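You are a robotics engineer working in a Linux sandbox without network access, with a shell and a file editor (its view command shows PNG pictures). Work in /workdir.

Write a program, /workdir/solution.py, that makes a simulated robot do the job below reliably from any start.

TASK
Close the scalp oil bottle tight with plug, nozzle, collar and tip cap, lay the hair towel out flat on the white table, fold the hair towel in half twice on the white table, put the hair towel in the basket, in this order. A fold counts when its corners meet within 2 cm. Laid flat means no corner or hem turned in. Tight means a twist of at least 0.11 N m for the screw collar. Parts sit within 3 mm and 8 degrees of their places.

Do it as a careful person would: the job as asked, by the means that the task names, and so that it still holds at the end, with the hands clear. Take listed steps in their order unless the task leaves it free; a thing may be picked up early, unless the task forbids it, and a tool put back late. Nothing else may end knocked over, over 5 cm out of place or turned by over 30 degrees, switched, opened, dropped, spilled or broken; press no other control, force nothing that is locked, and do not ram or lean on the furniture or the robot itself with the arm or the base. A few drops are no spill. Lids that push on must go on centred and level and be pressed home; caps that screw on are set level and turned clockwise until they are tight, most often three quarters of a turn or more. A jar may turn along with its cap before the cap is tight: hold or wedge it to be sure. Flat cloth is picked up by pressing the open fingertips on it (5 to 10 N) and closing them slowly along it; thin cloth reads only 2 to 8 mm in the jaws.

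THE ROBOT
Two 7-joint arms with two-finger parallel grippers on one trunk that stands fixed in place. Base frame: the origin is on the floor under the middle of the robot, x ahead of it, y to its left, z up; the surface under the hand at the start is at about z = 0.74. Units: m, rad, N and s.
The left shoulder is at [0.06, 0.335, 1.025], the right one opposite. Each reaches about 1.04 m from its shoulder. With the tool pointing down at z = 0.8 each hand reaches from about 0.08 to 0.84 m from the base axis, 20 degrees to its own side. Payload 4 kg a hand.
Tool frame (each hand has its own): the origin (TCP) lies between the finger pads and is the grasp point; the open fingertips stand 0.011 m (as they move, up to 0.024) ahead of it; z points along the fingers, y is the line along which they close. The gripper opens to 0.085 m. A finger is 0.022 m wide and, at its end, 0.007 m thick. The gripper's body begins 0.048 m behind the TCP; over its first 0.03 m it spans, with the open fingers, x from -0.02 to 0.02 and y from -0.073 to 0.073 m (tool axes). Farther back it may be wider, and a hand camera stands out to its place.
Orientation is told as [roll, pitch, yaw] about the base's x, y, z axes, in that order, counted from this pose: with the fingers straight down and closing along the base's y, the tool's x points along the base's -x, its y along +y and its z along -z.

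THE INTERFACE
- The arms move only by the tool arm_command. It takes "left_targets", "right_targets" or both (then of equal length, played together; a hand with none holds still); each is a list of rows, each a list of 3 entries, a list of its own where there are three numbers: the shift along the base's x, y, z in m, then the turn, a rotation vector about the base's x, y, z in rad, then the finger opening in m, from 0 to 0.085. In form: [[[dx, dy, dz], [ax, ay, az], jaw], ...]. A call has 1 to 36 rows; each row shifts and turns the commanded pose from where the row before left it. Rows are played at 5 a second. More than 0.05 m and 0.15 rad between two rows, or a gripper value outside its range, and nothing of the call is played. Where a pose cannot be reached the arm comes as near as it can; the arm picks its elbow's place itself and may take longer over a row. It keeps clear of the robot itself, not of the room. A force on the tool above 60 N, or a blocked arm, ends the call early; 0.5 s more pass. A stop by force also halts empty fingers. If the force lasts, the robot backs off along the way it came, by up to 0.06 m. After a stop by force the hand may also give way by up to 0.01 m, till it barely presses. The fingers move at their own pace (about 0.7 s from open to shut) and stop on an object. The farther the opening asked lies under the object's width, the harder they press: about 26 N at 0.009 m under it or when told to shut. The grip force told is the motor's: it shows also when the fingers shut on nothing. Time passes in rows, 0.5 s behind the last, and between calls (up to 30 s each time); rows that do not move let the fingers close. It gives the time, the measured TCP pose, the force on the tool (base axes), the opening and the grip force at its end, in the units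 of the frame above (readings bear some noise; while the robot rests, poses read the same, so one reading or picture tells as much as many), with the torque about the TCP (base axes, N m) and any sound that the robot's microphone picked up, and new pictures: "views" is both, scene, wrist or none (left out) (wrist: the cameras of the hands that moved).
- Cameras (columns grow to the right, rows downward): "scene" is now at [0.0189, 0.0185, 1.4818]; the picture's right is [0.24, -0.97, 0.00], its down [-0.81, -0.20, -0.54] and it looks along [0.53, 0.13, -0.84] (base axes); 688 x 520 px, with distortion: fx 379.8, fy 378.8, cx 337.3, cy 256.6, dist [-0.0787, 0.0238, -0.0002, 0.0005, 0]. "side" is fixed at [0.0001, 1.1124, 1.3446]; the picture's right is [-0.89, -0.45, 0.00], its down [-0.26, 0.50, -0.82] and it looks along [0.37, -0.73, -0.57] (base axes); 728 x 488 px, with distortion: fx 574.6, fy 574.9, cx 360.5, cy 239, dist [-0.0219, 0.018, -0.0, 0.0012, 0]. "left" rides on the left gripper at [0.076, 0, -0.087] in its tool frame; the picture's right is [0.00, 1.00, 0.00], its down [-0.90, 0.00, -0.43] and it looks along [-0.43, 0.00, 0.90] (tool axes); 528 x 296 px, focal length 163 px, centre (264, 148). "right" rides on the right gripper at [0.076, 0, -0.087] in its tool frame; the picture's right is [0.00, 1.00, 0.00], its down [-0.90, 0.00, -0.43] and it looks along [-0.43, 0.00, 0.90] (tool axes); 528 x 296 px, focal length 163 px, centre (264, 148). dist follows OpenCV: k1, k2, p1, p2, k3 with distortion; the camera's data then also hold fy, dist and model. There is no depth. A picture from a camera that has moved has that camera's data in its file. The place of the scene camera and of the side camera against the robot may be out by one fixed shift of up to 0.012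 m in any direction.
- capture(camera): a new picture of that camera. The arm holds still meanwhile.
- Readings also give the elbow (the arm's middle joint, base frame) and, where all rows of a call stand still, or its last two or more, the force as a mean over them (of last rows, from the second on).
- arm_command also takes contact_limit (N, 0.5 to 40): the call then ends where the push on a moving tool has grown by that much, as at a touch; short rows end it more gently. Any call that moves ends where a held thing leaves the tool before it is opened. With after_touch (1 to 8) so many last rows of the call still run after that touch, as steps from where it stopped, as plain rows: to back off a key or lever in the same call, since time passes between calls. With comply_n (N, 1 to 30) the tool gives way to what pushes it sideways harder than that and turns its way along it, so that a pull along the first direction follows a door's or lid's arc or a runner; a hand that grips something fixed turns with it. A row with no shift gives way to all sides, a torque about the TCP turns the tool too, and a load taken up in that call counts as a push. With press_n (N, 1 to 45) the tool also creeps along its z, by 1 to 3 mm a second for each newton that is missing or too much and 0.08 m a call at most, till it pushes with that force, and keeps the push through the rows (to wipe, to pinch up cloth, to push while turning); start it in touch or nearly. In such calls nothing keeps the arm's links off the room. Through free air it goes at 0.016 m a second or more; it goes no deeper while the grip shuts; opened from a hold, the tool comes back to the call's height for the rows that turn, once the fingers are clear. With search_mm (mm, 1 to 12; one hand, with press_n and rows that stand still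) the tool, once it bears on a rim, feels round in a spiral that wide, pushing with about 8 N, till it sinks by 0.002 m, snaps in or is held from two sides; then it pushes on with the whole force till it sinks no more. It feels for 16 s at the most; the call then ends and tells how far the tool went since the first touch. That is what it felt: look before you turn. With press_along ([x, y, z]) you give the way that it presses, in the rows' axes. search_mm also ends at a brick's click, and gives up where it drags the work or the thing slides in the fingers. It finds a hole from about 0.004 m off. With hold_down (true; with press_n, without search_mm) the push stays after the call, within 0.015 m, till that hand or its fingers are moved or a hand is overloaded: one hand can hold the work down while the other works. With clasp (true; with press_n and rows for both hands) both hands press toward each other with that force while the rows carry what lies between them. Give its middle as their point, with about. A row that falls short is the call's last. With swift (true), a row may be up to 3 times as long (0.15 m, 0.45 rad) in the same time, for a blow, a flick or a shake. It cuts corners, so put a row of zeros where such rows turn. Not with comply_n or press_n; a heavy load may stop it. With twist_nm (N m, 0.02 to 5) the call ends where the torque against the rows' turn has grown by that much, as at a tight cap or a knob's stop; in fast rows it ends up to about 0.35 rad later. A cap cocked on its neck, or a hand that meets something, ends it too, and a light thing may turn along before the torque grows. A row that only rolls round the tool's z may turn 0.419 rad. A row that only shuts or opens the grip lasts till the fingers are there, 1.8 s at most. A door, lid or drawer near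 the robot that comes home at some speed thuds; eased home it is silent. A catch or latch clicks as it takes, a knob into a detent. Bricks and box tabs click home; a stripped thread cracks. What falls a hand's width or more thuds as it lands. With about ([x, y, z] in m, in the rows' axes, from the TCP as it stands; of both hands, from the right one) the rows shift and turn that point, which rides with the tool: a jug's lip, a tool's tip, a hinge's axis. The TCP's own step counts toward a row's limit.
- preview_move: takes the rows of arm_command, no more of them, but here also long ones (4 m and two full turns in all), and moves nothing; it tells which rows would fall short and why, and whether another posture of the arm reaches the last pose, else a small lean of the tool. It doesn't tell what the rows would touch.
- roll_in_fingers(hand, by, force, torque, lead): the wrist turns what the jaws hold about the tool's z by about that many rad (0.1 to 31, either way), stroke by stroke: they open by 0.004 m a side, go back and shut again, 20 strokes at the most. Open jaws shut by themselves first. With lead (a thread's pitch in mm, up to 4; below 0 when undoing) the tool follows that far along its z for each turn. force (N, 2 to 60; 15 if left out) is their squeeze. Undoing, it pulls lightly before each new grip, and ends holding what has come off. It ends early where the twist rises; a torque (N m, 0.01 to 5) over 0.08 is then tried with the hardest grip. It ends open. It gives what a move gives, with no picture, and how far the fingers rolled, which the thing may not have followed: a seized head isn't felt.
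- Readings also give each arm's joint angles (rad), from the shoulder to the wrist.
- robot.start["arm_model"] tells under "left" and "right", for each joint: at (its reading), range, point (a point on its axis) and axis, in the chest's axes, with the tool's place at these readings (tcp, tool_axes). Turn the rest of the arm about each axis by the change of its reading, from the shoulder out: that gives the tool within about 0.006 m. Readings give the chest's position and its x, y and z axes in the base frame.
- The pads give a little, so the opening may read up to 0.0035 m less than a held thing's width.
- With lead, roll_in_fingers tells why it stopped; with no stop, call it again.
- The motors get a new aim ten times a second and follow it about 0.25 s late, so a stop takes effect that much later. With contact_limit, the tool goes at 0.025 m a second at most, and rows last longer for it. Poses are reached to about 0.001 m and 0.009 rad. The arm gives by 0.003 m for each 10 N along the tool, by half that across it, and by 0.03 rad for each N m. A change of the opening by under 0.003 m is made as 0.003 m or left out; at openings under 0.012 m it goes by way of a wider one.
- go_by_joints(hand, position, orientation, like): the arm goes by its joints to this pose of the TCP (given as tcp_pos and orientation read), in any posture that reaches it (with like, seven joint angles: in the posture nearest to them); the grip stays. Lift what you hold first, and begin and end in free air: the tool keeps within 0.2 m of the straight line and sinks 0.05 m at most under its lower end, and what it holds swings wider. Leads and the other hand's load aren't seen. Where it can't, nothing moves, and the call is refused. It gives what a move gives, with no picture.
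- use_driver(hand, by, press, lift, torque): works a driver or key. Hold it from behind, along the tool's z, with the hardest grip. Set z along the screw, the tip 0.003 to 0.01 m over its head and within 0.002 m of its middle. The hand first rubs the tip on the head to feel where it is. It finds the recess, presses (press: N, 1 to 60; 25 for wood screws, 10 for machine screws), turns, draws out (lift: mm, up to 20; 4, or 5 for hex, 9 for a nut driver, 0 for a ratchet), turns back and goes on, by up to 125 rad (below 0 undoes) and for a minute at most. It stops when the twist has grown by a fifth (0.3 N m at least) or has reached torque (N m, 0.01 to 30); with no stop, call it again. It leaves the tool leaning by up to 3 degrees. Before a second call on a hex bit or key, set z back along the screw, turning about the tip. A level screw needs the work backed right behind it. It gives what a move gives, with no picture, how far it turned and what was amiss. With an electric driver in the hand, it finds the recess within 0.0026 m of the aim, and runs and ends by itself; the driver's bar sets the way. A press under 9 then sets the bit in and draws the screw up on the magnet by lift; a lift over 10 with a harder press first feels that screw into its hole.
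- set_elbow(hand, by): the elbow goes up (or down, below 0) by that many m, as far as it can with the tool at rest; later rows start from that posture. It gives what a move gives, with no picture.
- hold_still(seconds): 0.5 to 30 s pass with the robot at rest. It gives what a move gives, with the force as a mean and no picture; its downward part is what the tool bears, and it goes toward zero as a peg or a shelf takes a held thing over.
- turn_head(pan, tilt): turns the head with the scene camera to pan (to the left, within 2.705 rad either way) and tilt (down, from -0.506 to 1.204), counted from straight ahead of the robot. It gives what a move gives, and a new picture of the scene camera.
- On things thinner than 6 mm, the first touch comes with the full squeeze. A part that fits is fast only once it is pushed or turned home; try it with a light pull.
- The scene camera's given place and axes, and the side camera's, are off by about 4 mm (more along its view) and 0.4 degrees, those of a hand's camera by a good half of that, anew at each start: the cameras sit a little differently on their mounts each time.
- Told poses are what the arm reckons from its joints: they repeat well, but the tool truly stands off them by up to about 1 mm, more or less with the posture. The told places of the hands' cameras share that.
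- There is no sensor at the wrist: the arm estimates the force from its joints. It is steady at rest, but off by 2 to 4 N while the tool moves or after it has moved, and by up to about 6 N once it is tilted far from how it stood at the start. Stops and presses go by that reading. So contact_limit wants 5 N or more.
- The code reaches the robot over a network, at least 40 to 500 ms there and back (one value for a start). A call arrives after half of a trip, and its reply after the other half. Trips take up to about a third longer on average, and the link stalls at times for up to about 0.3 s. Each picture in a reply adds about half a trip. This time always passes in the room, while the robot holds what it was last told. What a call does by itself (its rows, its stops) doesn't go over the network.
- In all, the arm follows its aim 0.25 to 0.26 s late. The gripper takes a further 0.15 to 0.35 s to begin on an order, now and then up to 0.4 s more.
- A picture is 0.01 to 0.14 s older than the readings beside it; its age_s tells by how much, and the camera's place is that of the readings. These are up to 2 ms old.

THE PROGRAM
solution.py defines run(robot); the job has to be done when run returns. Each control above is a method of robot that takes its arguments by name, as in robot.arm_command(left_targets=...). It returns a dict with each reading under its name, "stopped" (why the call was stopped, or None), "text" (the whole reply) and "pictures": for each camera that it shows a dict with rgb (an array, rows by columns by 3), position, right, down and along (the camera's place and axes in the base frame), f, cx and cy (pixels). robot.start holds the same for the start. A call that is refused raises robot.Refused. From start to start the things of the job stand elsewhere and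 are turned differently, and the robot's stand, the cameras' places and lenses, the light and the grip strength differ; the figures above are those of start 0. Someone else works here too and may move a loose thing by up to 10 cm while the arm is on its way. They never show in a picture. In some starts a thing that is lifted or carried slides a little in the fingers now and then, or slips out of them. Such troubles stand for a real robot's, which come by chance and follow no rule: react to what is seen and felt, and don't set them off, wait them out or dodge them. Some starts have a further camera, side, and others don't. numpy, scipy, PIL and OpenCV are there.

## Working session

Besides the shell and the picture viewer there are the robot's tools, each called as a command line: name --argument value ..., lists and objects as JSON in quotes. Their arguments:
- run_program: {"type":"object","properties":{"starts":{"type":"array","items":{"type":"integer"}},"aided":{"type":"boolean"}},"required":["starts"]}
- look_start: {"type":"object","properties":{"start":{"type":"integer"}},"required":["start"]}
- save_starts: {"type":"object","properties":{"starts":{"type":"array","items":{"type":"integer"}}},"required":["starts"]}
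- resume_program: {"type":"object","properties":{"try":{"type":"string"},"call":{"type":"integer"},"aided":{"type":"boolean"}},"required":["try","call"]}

Start 0 reads:
clock: 0.0
left_tcp_pos: [0.4956, 0.5236, 1.0204]
left_orientation: [-0.002, 0.0, 0.002]
left_force: [0.0, 0.0, 0.0]
left_moment: [0.0, 0.0, 0.0]
left_width: 0.0852
left_finger_force: 0.1
left_joint angles: [-0.012, 0.463, 0.646, 1.419, -0.279, 1.353, -2.475]
left_elbow: [0.2512, 0.3389, 1.4001]
right_tcp_pos: [0.3734, 0.0446, 1.0197]
right_orientation: [0.0, 0.002, 0.0]
right_force: [0.0, 0.0, 0.0]
right_moment: [0.0, 0.0, 0.0]
right_width: 0.0852
right_finger_force: 0.0
right_joint angles: [0.915, 0.449, 0.07, 1.361, -0.033, 1.332, 2.297]
right_elbow: [0.1759, -0.1879, 1.4041]
chest position: [-0.0, 0.0, 1.0248]
chest axes: [[1.0, 0.0, 0.0], [0.0, 1.0, 0.0], [0.0, 0.0, 1.0]]
head pan, tilt: [0.243, 0.997]
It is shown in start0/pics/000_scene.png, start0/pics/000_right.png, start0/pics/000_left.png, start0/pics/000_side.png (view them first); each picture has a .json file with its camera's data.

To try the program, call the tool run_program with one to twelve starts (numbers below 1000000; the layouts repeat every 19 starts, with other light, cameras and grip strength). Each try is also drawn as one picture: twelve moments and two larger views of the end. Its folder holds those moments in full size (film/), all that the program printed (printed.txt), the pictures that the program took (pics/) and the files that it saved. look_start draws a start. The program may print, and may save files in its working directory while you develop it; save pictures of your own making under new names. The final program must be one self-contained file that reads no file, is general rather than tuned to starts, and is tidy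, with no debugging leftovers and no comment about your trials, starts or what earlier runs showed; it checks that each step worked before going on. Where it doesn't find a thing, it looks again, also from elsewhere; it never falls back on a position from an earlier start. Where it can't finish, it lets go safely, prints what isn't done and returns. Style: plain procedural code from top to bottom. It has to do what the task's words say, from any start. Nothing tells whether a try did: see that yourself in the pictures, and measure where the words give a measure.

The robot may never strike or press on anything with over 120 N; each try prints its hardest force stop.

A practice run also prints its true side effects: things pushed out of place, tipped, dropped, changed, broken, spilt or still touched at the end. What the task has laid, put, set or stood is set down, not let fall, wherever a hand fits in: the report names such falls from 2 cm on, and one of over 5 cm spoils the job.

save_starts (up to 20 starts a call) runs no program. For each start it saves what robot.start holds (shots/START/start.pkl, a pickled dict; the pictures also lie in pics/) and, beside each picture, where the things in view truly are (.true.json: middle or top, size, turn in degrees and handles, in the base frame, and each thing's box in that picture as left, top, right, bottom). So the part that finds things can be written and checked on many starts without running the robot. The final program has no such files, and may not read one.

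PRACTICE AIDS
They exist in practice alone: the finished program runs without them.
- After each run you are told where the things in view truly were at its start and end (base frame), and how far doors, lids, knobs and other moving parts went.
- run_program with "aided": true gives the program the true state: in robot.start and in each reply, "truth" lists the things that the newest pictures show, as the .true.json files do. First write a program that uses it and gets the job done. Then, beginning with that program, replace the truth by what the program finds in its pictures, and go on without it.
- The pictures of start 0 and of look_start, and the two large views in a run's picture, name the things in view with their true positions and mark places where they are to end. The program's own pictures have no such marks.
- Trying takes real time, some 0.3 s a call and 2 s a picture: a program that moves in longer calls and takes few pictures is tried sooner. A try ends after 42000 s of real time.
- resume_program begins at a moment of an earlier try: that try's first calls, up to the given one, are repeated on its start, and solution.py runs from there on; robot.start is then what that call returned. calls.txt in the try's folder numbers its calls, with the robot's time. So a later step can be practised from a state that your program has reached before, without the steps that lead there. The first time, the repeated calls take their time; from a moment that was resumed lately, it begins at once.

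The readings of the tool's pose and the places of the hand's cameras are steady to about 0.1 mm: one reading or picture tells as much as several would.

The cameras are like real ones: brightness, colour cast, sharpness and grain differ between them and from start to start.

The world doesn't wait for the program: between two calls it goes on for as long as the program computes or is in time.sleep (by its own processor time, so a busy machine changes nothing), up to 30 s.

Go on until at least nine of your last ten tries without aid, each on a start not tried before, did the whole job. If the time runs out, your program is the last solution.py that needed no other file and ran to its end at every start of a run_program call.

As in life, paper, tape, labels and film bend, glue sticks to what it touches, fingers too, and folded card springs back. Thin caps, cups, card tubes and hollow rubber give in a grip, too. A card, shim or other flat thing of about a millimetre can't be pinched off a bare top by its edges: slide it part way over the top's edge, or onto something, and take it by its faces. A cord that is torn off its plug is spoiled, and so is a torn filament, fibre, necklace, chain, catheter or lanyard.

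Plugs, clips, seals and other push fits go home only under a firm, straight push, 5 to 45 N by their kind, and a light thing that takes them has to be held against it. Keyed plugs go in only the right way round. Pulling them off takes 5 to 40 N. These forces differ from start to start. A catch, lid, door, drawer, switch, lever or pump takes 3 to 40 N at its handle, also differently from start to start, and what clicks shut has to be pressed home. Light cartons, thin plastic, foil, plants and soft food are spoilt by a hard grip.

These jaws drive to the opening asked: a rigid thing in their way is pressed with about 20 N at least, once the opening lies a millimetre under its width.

```bash
cd /workdir; ls -laR . | head -60; nproc; free -g; python3 -c "import numpy, scipy, cv2, PIL; print(numpy.__version__, scipy.__version__, cv2.__version__, PIL.__version__)"; python3 --version
```

```text
.:
total 16
drwxr-xr-x  4 agent agent 4096 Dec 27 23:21 .
drwxr-xr-x 22 root  root  4096 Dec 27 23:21 ..
drwxr-xr-x  2 agent agent 4096 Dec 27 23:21 pics
drwxr-xr-x  3 agent agent 4096 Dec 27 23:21 start0

./pics:
total 8
drwxr-xr-x 2 agent agent 4096 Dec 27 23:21 .
drwxr-xr-x 4 agent agent 4096 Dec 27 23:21 ..

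./start0:
total 12
drwxr-xr-x 3 agent agent 4096 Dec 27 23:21 .
drwxr-xr-x 4 agent agent 4096 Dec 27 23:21 ..
drwxr-xr-x 2 agent agent 4096 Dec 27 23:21 pics

./start0/pics:
total 1504
drwxr-xr-x 2 agent agent   4096 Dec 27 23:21 .
drwxr-xr-x 3 agent agent   4096 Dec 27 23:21 ..
-rw-r--r-- 1 agent agent    197 Jan  1  1970 000_left.json
-rw-r--r-- 1 agent agent 231865 Jan  1  1970 000_left.png
-rw-r--r-- 1 agent agent    195 Jan  1  1970 000_right.json
-rw-r--r-- 1 agent agent 262864 Jan  1  1970 000_right.png
-rw-r--r-- 1 agent agent    274 Jan  1  1970 000_scene.json
-rw-r--r-- 1 agent agent 492271 Jan  1  1970 000_scene.png
-rw-r--r-- 1 agent agent    274 Jan  1  1970 000_side.json
-rw-r--r-- 1 agent agent 520072 Jan  1  1970 000_side.png
2
               total        used        free      shared  buff/cache   available
Mem:               3           0           3           0           0           3
Swap:              0           0           0
2.3.5 1.16.1 4.12.0 12.3.0
Python 3.13.15
```

View /workdir/start0/pics/000_scene.png

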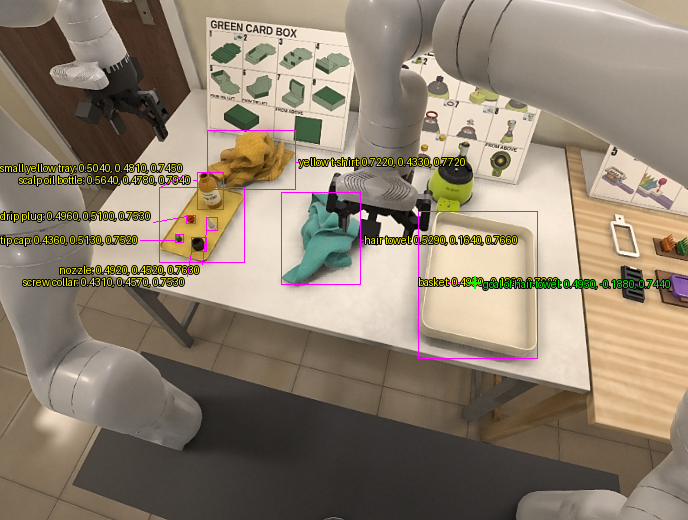

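View /workdir/start0/pics/000_right.png

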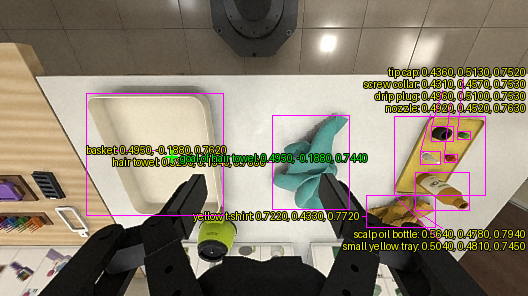

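View /workdir/start0/pics/000_left.png

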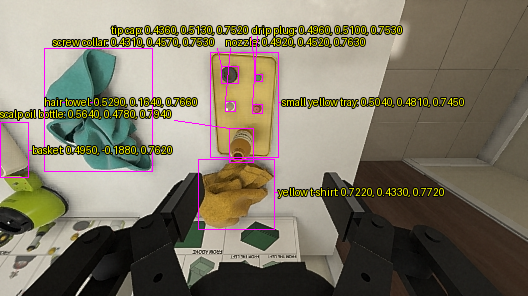

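View /workdir/start0/pics/000_side.png

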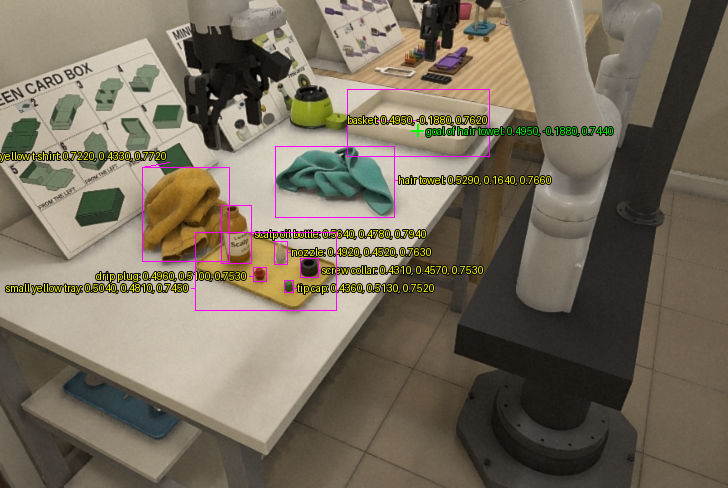

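save_starts --starts '[0,1,2,3,4,5,6,7,8,9,10,11,12,13,14,15,16,17,18]'

```text
shots/0: start.pkl, pics/000_scene.true.json, pics/000_right.true.json, pics/000_left.true.json, pics/000_side.true.json
shots/1: start.pkl, pics/000_scene.true.json, pics/000_right.true.json, pics/000_left.true.json, pics/000_side.true.json
shots/2: start.pkl, pics/000_scene.true.json, pics/000_right.true.json, pics/000_left.true.json, pics/000_side.true.json
shots/3: start.pkl, pics/000_scene.true.json, pics/000_right.true.json, pics/000_left.true.json, pics/000_side.true.json
shots/4: start.pkl, pics/000_scene.true.json, pics/000_right.true.json, pics/000_left.true.json, pics/000_side.true.json
shots/5: start.pkl, pics/000_scene.true.json, pics/000_right.true.json, pics/000_left.true.json, pics/000_side.true.json
shots/6: start.pkl, pics/000_scene.true.json, pics/000_right.true.json, pics/000_left.true.json, pics/000_side.true.json
shots/7: start.pkl, pics/000_scene.true.json, pics/000_right.true.json, pics/000_left.true.json, pics/000_side.true.json
shots/8: start.pkl, pics/000_scene.true.json, pics/000_right.true.json, pics/000_left.true.json, pics/000_side.true.json
shots/9: start.pkl, pics/000_scene.true.json, pics/000_right.true.json, pics/000_left.true.json, pics/000_side.true.json
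shots/10: start.pkl, pics/000_scene.true.json, pics/000_right.true.json, pics/000_left.true.json, pics/000_side.true.json
shots/11: start.pkl, pics/000_scene.true.json, pics/000_right.true.json, pics/000_left.true.json, pics/000_side.true.json
shots/12: start.pkl, pics/000_scene.true.json, pics/000_right.true.json, pics/000_left.true.json, pics/000_side.true.json
shots/13: start.pkl, pics/000_scene.true.json, pics/000_right.true.json, pics/000_left.true.json, pics/000_side.true.json
shots/14: start.pkl, pics/000_scene.true.json, pics/000_right.true.json, pics/000_left.true.json, pics/000_side.true.json
shots/15: start.pkl, pics/000_scene.true.json, pics/000_right.true.json, pics/000_left.true.json, pics/000_side.true.json
shots/16: start.pkl, pics/000_scene.true.json, pics/000_right.true.json, pics/000_left.true.json, pics/000_side.true.json
shots/17: start.pkl, pics/000_scene.true.json, pics/000_right.true.json, pics/000_left.true.json, pics/000_side.true.json
shots/18: start.pkl, pics/000_scene.true.json, pics/000_right.true.json, pics/000_left.true.json, pics/000_side.true.json
```

```bash
cd /workdir; cat start0/pics/*.json; ls -R shots | head -40
```

```text
{"position": [0.4205, 0.5232, 1.1071], "right": [-0.0001, 1.0, -0.0012], "down": [0.9022, 0.0006, 0.4314], "along": [0.4314, -0.0011, -0.9022], "f": 163.0, "cx": 264.0, "cy": 148.0, "age_s": 0.049}{"position": [0.2978, 0.0452, 1.1065], "right": [0.0012, 1.0, -0.0003], "down": [0.903, -0.0009, 0.4296], "along": [0.4296, -0.0007, -0.903], "f": 163.0, "cx": 264.0, "cy": 148.0, "age_s": 0.027}{"position": [0.0189, 0.0185, 1.4818], "right": [0.24, -0.9708, 0.0], "down": [-0.8146, -0.2014, -0.5439], "along": [0.528, 0.1306, -0.8391], "f": 379.8, "cx": 337.3, "cy": 256.6, "fy": 378.8, "dist": [-0.0787, 0.0238, -0.0002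, 0.0005, 0], "model": "radial", "age_s": 0.027}{"position": [0.0001, 1.1124, 1.3446], "right": [-0.8912, -0.4536, 0.0], "down": [-0.2569, 0.5048, -0.8241], "along": [0.3738, -0.7345, -0.5664], "f": 574.6, "cx": 360.5, "cy": 239.0, "fy": 574.9, "dist": [-0.0219, 0.018, -0.0, 0.0012, 0], "model": "radial", "age_s": 0.054}shots:
0
1
10
11
12
13
14
15
16
17
18
2
3
4
5
6
7
8
9

shots/0:
pics
start.pkl

shots/0/pics:
000_left.json
000_left.png
000_left.true.json
000_right.json
000_right.png
000_right.true.json
000_scene.json
000_scene.png
000_scene.true.json
000_side.json
000_side.png
000_side.true.json

shots/1:
```

```bash
cd /workdir; cat shots/0/pics/000_scene.true.json; echo; python3 -c "
import pickle
s=pickle.load(open('shots/0/start.pkl','rb'))
for k,v in s.items():
    if k=='pictures':
        for c,p in v.items(): print(c,{a:(b if a!='rgb' else b.shape) for a,b in p.items()})
    else: print(k,':',v)
"
```

```text
{"time_s": 0.0, "things": [{"name": "scalp oil bottle", "centre": [0.564, 0.478, 0.794], "size": [0.042, 0.042, 0.1], "yaw": -93.0, "tilt": 0, "foot_top_z": [0.744, 0.844], "box": [197, 172, 223, 209]}, {"name": "nozzle", "centre": [0.492, 0.452, 0.763], "size": [0.022, 0.022, 0.038], "yaw": -93.0, "tilt": 0, "foot_top_z": [0.744, 0.782], "box": [206, 217, 217, 230]}, {"name": "drip plug", "centre": [0.496, 0.51, 0.753], "size": [0.02, 0.02, 0.019], "yaw": -93.0, "tilt": 0, "foot_top_z": [0.744, 0.763], "box": [186, 215, 195, 223]}, {"name": "screw collar", "centre": [0.431, 0.457, 0.753], "size": [0.03, 0.03, 0.019], "yaw": -93.0, "tilt": 0, "foot_top_z": [0.744, 0.763], "box": [191, 237, 206, 251]}, {"name": "tip cap", "centre": [0.436, 0.513, 0.752], "size": [0.014, 0.014, 0.016], "yaw": -93.0, "tilt": 0, "foot_top_z": [0.744, 0.76], "box": [175, 234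, 183, 242]}, {"name": "hair towel", "centre": [0.529, 0.164, 0.766], "corners": [[0.398, 0.239, 0.743], [0.475, 0.095, 0.743], [0.558, 0.068, 0.764], [0.643, 0.24, 0.759]], "top_z": 0.819, "own_corners": [[0.596, 0.236, 0.743], [0.527, 0.178, 0.743], [0.398, 0.239, 0.743], [0.573, 0.116, 0.783]], "lies_open": 0.2, "box": [281, 192, 360, 284]}, {"name": "white table", "top": [0.665, 0.172, 0.74], "size": [1.18, 0.7], "yaw": 90.0}, {"name": "towel basket", "top": [0.495, -0.188, 0.744], "size": [0.224, 0.304], "yaw": -90.0}, {"name": "small yellow tray", "centre": [0.504, 0.481, 0.745], "size": [0.13, 0.22, 0.01], "yaw": -93.0, "tilt": 0, "foot_top_z": [0.74, 0.75], "box": [159, 187, 244, 262]}, {"name": "yellow t-shirt", "centre": [0.722, 0.433, 0.772], "corners": [[0.623, 0.477, 0.742], [0.793, 0.333, 0.743], [0.823, 0.382, 0.744], [0.675, 0.55, 0.748]], "top_z": 0.851, "own_corners": [[0.801, 0.437, 0.741], [0.729, 0.429, 0.741], [0.673, 0.531, 0.741], [0.777, 0.356, 0.741]], "lies_open": 0.21, "neck": [0.638, 0.456, 0.745], "box": [207, 130, 295, 189]}, {"name": "basket", "centre": [0.495, -0.188, 0.762], "size": [0.23, 0.31, 0.045], "yaw": -90.0, "tilt": 0, "foot_top_z": [0.74, 0.785], "box": [418, 211, 537, 358]}]}
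stopped : None
text : clock: 0.0
left_tcp_pos: [0.4956, 0.5236, 1.0204]
left_orientation: [-0.002, 0.0, 0.002]
left_force: [0.0, 0.0, 0.0]
left_moment: [0.0, 0.0, 0.0]
left_width: 0.0852
left_finger_force: 0.1
left_joint angles: [-0.012, 0.463, 0.646, 1.419, -0.279, 1.353, -2.475]
left_elbow: [0.2512, 0.3389, 1.4001]
right_tcp_pos: [0.3734, 0.0446, 1.0197]
right_orientation: [0.0, 0.002, 0.0]
right_force: [0.0, 0.0, 0.0]
right_moment: [0.0, 0.0, 0.0]
right_width: 0.0852
right_finger_force: 0.0
right_joint angles: [0.915, 0.449, 0.07, 1.361, -0.033, 1.332, 2.297]
right_elbow: [0.1759, -0.1879, 1.4041]
chest position: [-0.0, 0.0, 1.0248]
chest axes: [[1.0, 0.0, 0.0], [0.0, 1.0, 0.0], [0.0, 0.0, 1.0]]
head pan, tilt: [0.243, 0.997]
clock : 0.0
left_tcp_pos : [0.4956, 0.5236, 1.0204]
left_orientation : [-0.002, 0.0, 0.002]
left_force : [0.0, 0.0, 0.0]
left_moment : [0.0, 0.0, 0.0]
left_width : 0.0852
left_finger_force : 0.1
left_joint angles : [-0.012, 0.463, 0.646, 1.419, -0.279, 1.353, -2.475]
left_elbow : [0.2512, 0.3389, 1.4001]
right_tcp_pos : [0.3734, 0.0446, 1.0197]
right_orientation : [0.0, 0.002, 0.0]
right_force : [0.0, 0.0, 0.0]
right_moment : [0.0, 0.0, 0.0]
right_width : 0.0852
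right_finger_force : 0.0
right_joint angles : [0.915, 0.449, 0.07, 1.361, -0.033, 1.332, 2.297]
right_elbow : [0.1759, -0.1879, 1.4041]
chest position : [-0.0, 0.0, 1.0248]
chest axes : [[1.0, 0.0, 0.0], [0.0, 1.0, 0.0], [0.0, 0.0, 1.0]]
head pan, tilt : [0.243, 0.997]
scene {'position': array([0.0189, 0.0185, 1.4818]), 'right': array([ 0.24  , -0.9708,  0.    ]), 'down': array([-0.8146, -0.2014, -0.5439]), 'along': array([ 0.528 ,  0.1306, -0.8391]), 'f': 379.8, 'cx': 337.3, 'cy': 256.6, 'fy': 378.8, 'dist': array([-0.0787,  0.0238, -0.0002,  0.0005,  0.    ]), 'model': 'radial', 'age_s': 0.027, 'rgb': (520, 688, 3)}
right {'position': array([0.2978, 0.0452, 1.1065]), 'right': array([ 1.2e-03,  1.0e+00, -3.0e-04]), 'down': array([ 9.030e-01, -9.000e-04,  4.296e-01]), 'along': array([ 4.296e-01, -7.000e-04, -9.030e-01]), 'f': 163.0, 'cx': 264.0, 'cy': 148.0, 'age_s': 0.027, 'rgb': (296, 528, 3)}
left {'position': array([0.4205, 0.5232, 1.1071]), 'right': array([-1.0e-04,  1.0e+00, -1.2e-03]), 'down': array([9.022e-01, 6.000e-04, 4.314e-01]), 'along': array([ 0.4314, -0.0011, -0.9022]), 'f': 163.0, 'cx': 264.0, 'cy': 148.0, 'age_s': 0.049, 'rgb': (296, 528, 3)}
side {'position': array([1.0000e-04, 1.1124e+00, 1.3446e+00]), 'right': array([-0.8912, -0.4536,  0.    ]), 'down': array([-0.2569,  0.5048, -0.8241]), 'along': array([ 0.3738, -0.7345, -0.5664]), 'f': 574.6, 'cx': 360.5, 'cy': 239.0, 'fy': 574.9, 'dist': array([-0.0219,  0.018 , -0.    ,  0.0012,  0.    ]), 'model': 'radial', 'age_s': 0.054, 'rgb': (488, 728, 3)}
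arm_model : {'left': {'at': [-0.01292, 0.46181, 0.64542, 1.41983, -0.27925, 1.35211, -2.47453], 'range': [[-3.05433, 3.05433], [-2.19911, 2.19911], [-3.05433, 3.05433], [0.03491, 2.53073], [-3.05433, 3.05433], [-2.04204, 2.04204], [-3.05433, 3.05433]], 'point': [[0.06, 0.33, -0.1284], [0.0599, 0.3354, 0.0], [0.1536, 0.343, 0.1883], [0.2508, 0.3391, 0.375], [0.414, 0.4601, 0.328], [0.4953, 0.524, 0.305], [0.4955, 0.5237, 0.1375]], 'axis': [[0.0, 0.0, -1.0], [-0.013, 0.9999, 0.0], [0.4455, 0.0058, 0.8952], [-0.5488, 0.7918, 0.268], [0.7663, 0.6046, -0.2172], [-0.6196, 0.7849, -0.001], [0.0005, -0.0009, -1.0]], 'slides': [False, False, False, False, False, False, False], 'tcp': [0.4956, 0.5236, -0.0045], 'tool_axes': [[-1.0, -0.0012, -0.0005], [-0.0012, 1.0, -0.0009], [0.0005, -0.0009, -1.0]]}, 'right': {'at': [0.91473, 0.44872, 0.07016, 1.36188, -0.03264, 1.33256, 2.29773], 'range': [[-3.05433, 3.05433], [-2.19911, 2.19911], [-3.05433, 3.05433], [0.03491, 2.53073], [-3.05433, 3.05433], [-2.04204, 2.04204], [-3.05433, 3.05433]], 'point': [[0.06, -0.33, -0.1284], [0.0643, -0.3333, 0.0], [0.125, -0.2648, 0.1896], [0.1759, -0.1883, 0.3789], [0.3056, -0.0328, 0.3294], [0.3739, 0.0443, 0.3044], [0.3735, 0.0445, 0.1369]], 'axis': [[0.0, 0.0, 1.0], [-0.7924, 0.61, 0.0], [-0.2646, -0.3438, -0.901], [-0.752, 0.6585, -0.0304], [-0.6455, -0.7262, 0.2365], [-0.7472, 0.6646, 0.0013], [0.0012, -0.0005, 1.0]], 'slides': [False, False, False, False, False, False, False], 'tcp': [0.3734, 0.0446, -0.0051], 'tool_axes': [[-1.0, 0.0001, 0.0012], [0.0001, 1.0, 0.0005], [-0.0012, 0.0005, -1.0]]}}
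```

```bash
cd /workdir; python3 -c "
import json,glob
for i in range(19):
    d={}
    for f in sorted(glob.glob(f'shots/{i}/pics/*.true.json')):
        t=json.load(open(f))
        for o in (t if isinstance(t,list) else t.get('things',t)):
            d[o['name']]=o
    print('==',i)
    for k,o in sorted(d.items()):
        print('  ',k,*[str(b).replace(' ','') for a,b in o.items() if a not in('name','box','box_px')])
" | head -60
```

```text
== 0
   basket [0.495,-0.188,0.762] [0.23,0.31,0.045] -90.0 0 [0.74,0.785]
   drip plug [0.496,0.51,0.753] [0.02,0.02,0.019] -93.0 0 [0.744,0.763]
   hair towel [0.529,0.164,0.766] [[0.398,0.239,0.743],[0.475,0.095,0.743],[0.558,0.068,0.764],[0.643,0.24,0.759]] 0.819 [[0.596,0.236,0.743],[0.527,0.178,0.743],[0.398,0.239,0.743],[0.573,0.116,0.783]] 0.2
   nozzle [0.492,0.452,0.763] [0.022,0.022,0.038] -93.0 0 [0.744,0.782]
   scalp oil bottle [0.564,0.478,0.794] [0.042,0.042,0.1] -93.0 0 [0.744,0.844]
   screw collar [0.431,0.457,0.753] [0.03,0.03,0.019] -93.0 0 [0.744,0.763]
   small yellow tray [0.504,0.481,0.745] [0.13,0.22,0.01] -93.0 0 [0.74,0.75]
   tip cap [0.436,0.513,0.752] [0.014,0.014,0.016] -93.0 0 [0.744,0.76]
   towel basket [0.495,-0.188,0.744] [0.224,0.304] -90.0
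   white table [0.665,0.172,0.74] [1.18,0.7] 90.0
   yellow t-shirt [0.722,0.433,0.772] [[0.623,0.477,0.742],[0.793,0.333,0.743],[0.823,0.382,0.744],[0.675,0.55,0.748]] 0.851 [[0.801,0.437,0.741],[0.729,0.429,0.741],[0.673,0.531,0.741],[0.777,0.356,0.741]] 0.21 [0.638,0.456,0.745]
== 1
   basket [0.495,-0.288,0.762] [0.23,0.31,0.045] -90.0 0 [0.74,0.785]
   drip plug [0.428,0.399,0.753] [0.02,0.02,0.019] -94.0 0 [0.744,0.763]
   hair towel [0.529,0.064,0.766] [[0.398,0.139,0.743],[0.475,-0.005,0.743],[0.558,-0.032,0.764],[0.643,0.14,0.759]] 0.819 [[0.596,0.136,0.743],[0.527,0.078,0.743],[0.398,0.139,0.743],[0.573,0.016,0.783]] 0.2
   nozzle [0.424,0.341,0.763] [0.022,0.022,0.038] -94.0 0 [0.744,0.782]
   scalp oil bottle [0.496,0.366,0.794] [0.042,0.042,0.1] -94.0 0 [0.744,0.844]
   screw collar [0.362,0.348,0.753] [0.03,0.03,0.019] -94.0 0 [0.744,0.763]
   small yellow tray [0.436,0.371,0.745] [0.13,0.22,0.01] -94.0 0 [0.74,0.75]
   tip cap [0.368,0.403,0.752] [0.014,0.014,0.016] -94.0 0 [0.744,0.76]
   towel basket [0.495,-0.288,0.744] [0.224,0.304] -90.0
   white table [0.665,0.072,0.74] [1.18,0.7] 90.0
== 2
   basket [0.445,-0.138,0.762] [0.23,0.31,0.045] -90.0 0 [0.74,0.785]
   drip plug [0.401,0.547,0.753] [0.02,0.02,0.019] -94.0 0 [0.744,0.763]
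   hair towel [0.479,0.214,0.766] [[0.348,0.289,0.743],[0.425,0.145,0.743],[0.508,0.118,0.764],[0.593,0.29,0.759]] 0.819 [[0.546,0.286,0.743],[0.477,0.228,0.743],[0.348,0.289,0.743],[0.523,0.166,0.783]] 0.2
   nozzle [0.397,0.489,0.763] [0.022,0.022,0.038] -94.0 0 [0.744,0.782]
   scalp oil bottle [0.469,0.514,0.794] [0.042,0.042,0.1] -94.0 0 [0.744,0.844]
   screw collar [0.336,0.495,0.753] [0.03,0.03,0.019] -94.0 0 [0.744,0.763]
   small yellow tray [0.409,0.518,0.745] [0.13,0.22,0.01] -94.0 0 [0.74,0.75]
   tip cap [0.341,0.551,0.752] [0.014,0.014,0.016] -94.0 0 [0.744,0.76]
   towel basket [0.445,-0.138,0.744] [0.224,0.304] -90.0
   white table [0.615,0.222,0.74] [1.18,0.7] 90.0
== 3
   basket [0.495,-0.238,0.762] [0.23,0.31,0.045] -90.0 0 [0.74,0.785]
   drip plug [0.48,0.455,0.753] [0.02,0.02,0.019] -101.0 0 [0.744,0.763]
   hair towel [0.529,0.114,0.766] [[0.398,0.189,0.743],[0.475,0.046,0.743],[0.558,0.019,0.764],[0.643,0.19,0.759]] 0.819 [[0.596,0.186,0.743],[0.527,0.128,0.743],[0.398,0.189,0.743],[0.573,0.066,0.783]] 0.2
   nozzle [0.47,0.398,0.763] [0.022,0.022,0.038] -101.0 0 [0.744,0.782]
   scalp oil bottle [0.544,0.415,0.794] [0.042,0.042,0.1] -101.0 0 [0.744,0.844]
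   screw collar [0.409,0.412,0.753] [0.03,0.03,0.019] -101.0 0 [0.744,0.763]
   small yellow tray [0.485,0.426,0.745] [0.13,0.22,0.01] -101.0 0 [0.74,0.75]
   tip cap [0.421,0.466,0.752] [0.014,0.014,0.016] -101.0 0 [0.744,0.76]
   towel basket [0.495,-0.238,0.744] [0.224,0.304] -90.0
   white table [0.665,0.122,0.74] [1.18,0.7] 90.0
   yellow t-shirt [0.722,0.383,0.772] [[0.623,0.428,0.742],[0.793,0.284,0.743],[0.823,0.332,0.744],[0.674,0.501,0.748]] 0.851 [[0.801,0.388,0.741],[0.729,0.379,0.741],[0.673,0.481,0.741],[0.777,0.306,0.741]] 0.21 [0.638,0.406,0.745]
== 4
   basket [0.495,-0.138,0.762] [0.23,0.31,0.045] -90.0 0 [0.74,0.785]
   drip plug [0.451,0.559,0.753] [0.02,0.02,0.019] -94.0 0 [0.744,0.763]
   hair towel [0.529,0.214,0.766] [[0.398,0.289,0.743],[0.475,0.145,0.743],[0.558,0.118,0.764],[0.643,0.29,0.759]] 0.819 [[0.596,0.286,0.743],[0.527,0.228,0.743],[0.398,0.289,0.743],[0.573,0.166,0.783]] 0.2
   nozzle [0.446,0.501,0.763] [0.022,0.022,0.038] -94.0 0 [0.744,0.782]
   scalp oil bottle [0.519,0.526,0.794] [0.042,0.042,0.1] -94.0 0 [0.744,0.844]
   screw collar [0.385,0.508,0.753] [0.03,0.03,0.019] -94.0 0 [0.744,0.763]
   small yellow tray [0.459,0.53,0.745] [0.13,0.22,0.01] -94.0 0 [0.74,0.75]
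   tip cap [0.391,0.564,0.752] [0.014,0.014,0.016] -94.0 0 [0.744,0.76]
   towel basket [0.495,-0.138,0.744] [0.224,0.304] -90.0
   white table [0.665,0.222,0.74] [1.18,0.7] 90.0
   yellow t-shirt [0.722,0.483,0.772] [[0.623,0.527,0.742],[0.793,0.383,0.743],[0.823,0.432,0.744],[0.675,0.6,0.748]] 0.851 [[0.801,0.487,0.741],[0.729,0.479,0.741],[0.673,0.581,0.741],[0.777,0.406,0.741]] 0.21 [0.638,0.506,0.745]
== 5
   basket [0.545,-0.088,0.762] [0.23,0.31,0.045] -90.0 0 [0.74,0.785]Traceback (most recent call last):
  File "<string>", line 11, in <module>
    print('  ',k,*[str(b).replace(' ','') for a,b in o.items() if a not in('name','box','box_px')])
    ~~~~~^^^^^^^^^^^^^^^^^^^^^^^^^^^^^^^^^^^^^^^^^^^^^^^^^^^^^^^^^^^^^^^^^^^^^^^^^^^^^^^^^^^^^^^^^^
BrokenPipeError: [Errno 32] Broken pipe
```

```bash
cd /workdir; mkdir -p tools v; cat > tools/summ.py <<'E'
import json,glob,pickle,sys,numpy as np
for i in map(int,sys.argv[1:]):
    d={}
    for f in sorted(glob.glob(f'shots/{i}/pics/*.true.json')):
        for o in json.load(open(f))['things']: d[o['name']]=o
    s=pickle.load(open(f'shots/{i}/start.pkl','rb'))
    T=np.array(d['white table']['top'])[:2]
    def r(n,k='centre'):
        return (np.array(d[n][k])[:2]-T).round(3).tolist() if n in d else None
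    print(i,'T',d['white table']['top'],d['white table']['yaw'],'bask',r('basket'),'tray',r('small yellow tray'),d.get('small yellow tray',{}).get('yaw'),'tow',r('hair towel'),d['hair towel']['lies_open'],[ (n,r(n)) for n in d if n not in('basket','drip plug','hair towel','nozzle','scalp oil bottle','screw collar','small yellow tray','tip cap','towel basket','white table')], 'L',s['left_tcp_pos'],'R',s['right_tcp_pos'],s['head pan, tilt'],s['chest position'][2],len(d))
E
python3 tools/summ.py $(seq 0 18)
python3 -c "
import cv2,numpy as np
ims=[cv2.resize(cv2.imread(f'shots/{i}/pics/000_scene.png'),(516,390)) for i in range(19)]
ims.append(ims[0]*0)
for k in range(2):
    s=ims[k*12:k*12+12]
    while len(s)%4: s.append(ims[0]*0)
    cv2.imwrite(f'v/m{k}.png',np.vstack([np.hstack(s[j:j+4]) for j in range(0,len(s),4)]))
"
```

```text
0 T [0.665, 0.172, 0.74] 90.0 bask [-0.17, -0.36] tray [-0.161, 0.309] -93.0 tow [-0.136, -0.008] 0.2 [('yellow t-shirt', [0.057, 0.261])] L [0.4956, 0.5236, 1.0204] R [0.3734, 0.0446, 1.0197] [0.243, 0.997] 1.0248 11
1 T [0.665, 0.072, 0.74] 90.0 bask [-0.17, -0.36] tray [-0.229, 0.299] -94.0 tow [-0.136, -0.008] 0.2 [] L [0.4213, 0.3453, 1.1111] R [0.3723, -0.0518, 1.0832] [0.108, 0.977] 1.025 10
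2 T [0.615, 0.222, 0.74] 90.0 bask [-0.17, -0.36] tray [-0.206, 0.296] -94.0 tow [-0.136, -0.008] 0.2 [] L [0.3773, 0.4407, 1.1279] R [0.3757, 0.0044, 1.0902] [0.311, 1.038] 1.0248 10
3 T [0.665, 0.122, 0.74] 90.0 bask [-0.17, -0.36] tray [-0.18, 0.304] -101.0 tow [-0.136, -0.008] 0.2 [('yellow t-shirt', [0.057, 0.261])] L [0.5092, 0.4599, 1.0254] R [0.376, 0.0198, 1.0747] [0.236, 1.021] 1.025 11
4 T [0.665, 0.222, 0.74] 90.0 bask [-0.17, -0.36] tray [-0.206, 0.308] -94.0 tow [-0.136, -0.008] 0.2 [('yellow t-shirt', [0.057, 0.261])] L [0.4589, 0.5895, 1.1075] R [0.3749, 0.031, 1.0273] [0.319, 0.997] 1.0248 11
5 T [0.715, 0.272, 0.74] 90.0 bask [-0.17, -0.36] tray [-0.209, 0.328] -64.0 tow [-0.136, -0.008] 0.2 [('yellow t-shirt', [0.057, 0.261])] L [0.4398, 0.6105, 1.053] R [0.3736, 0.0451, 1.0954] [0.398, 1.033] 1.0249 11
6 T [0.665, 0.172, 0.74] 90.0 bask [-0.17, -0.36] tray [-0.168, 0.31] -91.0 tow [-0.136, -0.008] 0.2 [] L [0.3798, 0.4988, 1.1194] R [0.3757, 0.0204, 1.0198] [0.271, 0.93] 1.0249 10
7 T [0.615, 0.172, 0.74] 90.0 bask [-0.17, -0.36] tray [-0.183, 0.304] -86.0 tow [-0.136, -0.008] 0.2 [('yellow t-shirt', [0.057, 0.261])] L [0.424, 0.4887, 1.0722] R [0.3741, 0.0377, 1.0859] [0.26, 1.042] 1.025 11
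8 T [0.665, 0.122, 0.74] 90.0 bask [-0.17, -0.36] tray [-0.194, 0.309] -103.0 tow [-0.136, -0.008] 0.2 [] L [0.4046, 0.463, 1.1138] R [0.3745, 0.0341, 1.033] [0.161, 0.979] 1.0248 10
9 T [0.665, 0.122, 0.74] 90.0 bask [-0.17, -0.36] tray [-0.18, 0.318] -75.0 tow [-0.136, -0.008] 0.2 [('yellow t-shirt', [0.057, 0.261])] L [0.5095, 0.5709, 1.0377] R [0.3752, -0.0265, 1.0977] [0.175, 1.005] 1.0248 11
10 T [0.665, 0.222, 0.74] 90.0 bask [-0.17, -0.36] tray None None tow [-0.136, -0.008] 0.2 [] L [0.1635, 0.6577, 1.0909] R [0.3756, 0.0219, 1.0407] [0.339, 1.011] 1.0248 9
11 T [0.665, 0.072, 0.74] 90.0 bask [-0.17, -0.36] tray [-0.216, 0.289] -103.0 tow [-0.136, -0.008] 0.2 [('yellow t-shirt', [0.057, 0.261])] L [0.4874, 0.4708, 1.0869] R [0.376, -0.0188, 1.0732] [0.115, 0.969] 1.0249 11
12 T [0.665, 0.122, 0.74] 90.0 bask [-0.179, -0.355] tray [-0.214, 0.327] -82.0 tow [-0.136, -0.008] 0.2 [('yellow t-shirt', [0.057, 0.261])] L [0.441, 0.4458, 1.0547] R [0.3748, 0.0263, 1.09] [0.204, 1.007] 1.0248 11
13 T [0.665, 0.222, 0.74] 90.0 bask [-0.181, -0.358] tray [-0.21, 0.32] -80.0 tow [-0.136, -0.008] 0.2 [] L [0.3964, 0.4852, 1.1259] R [0.3732, 0.0499, 0.9981] [0.328, 1.009] 1.0247 10
14 T [0.765, 0.222, 0.74] 90.0 bask [-0.17, -0.36] tray [-0.185, 0.306] -86.0 tow [-0.136, -0.008] 0.2 [] L [0.4388, 0.6112, 1.0516] R [0.3756, 0.0207, 1.0383] [0.288, 0.92] 1.0248 10Traceback (most recent call last):
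  File "/workdir/tools/summ.py", line 7, in <module>
    T=np.array(d['white table']['top'])[:2]
               ~^^^^^^^^^^^^^^^
KeyError: 'white table'
```

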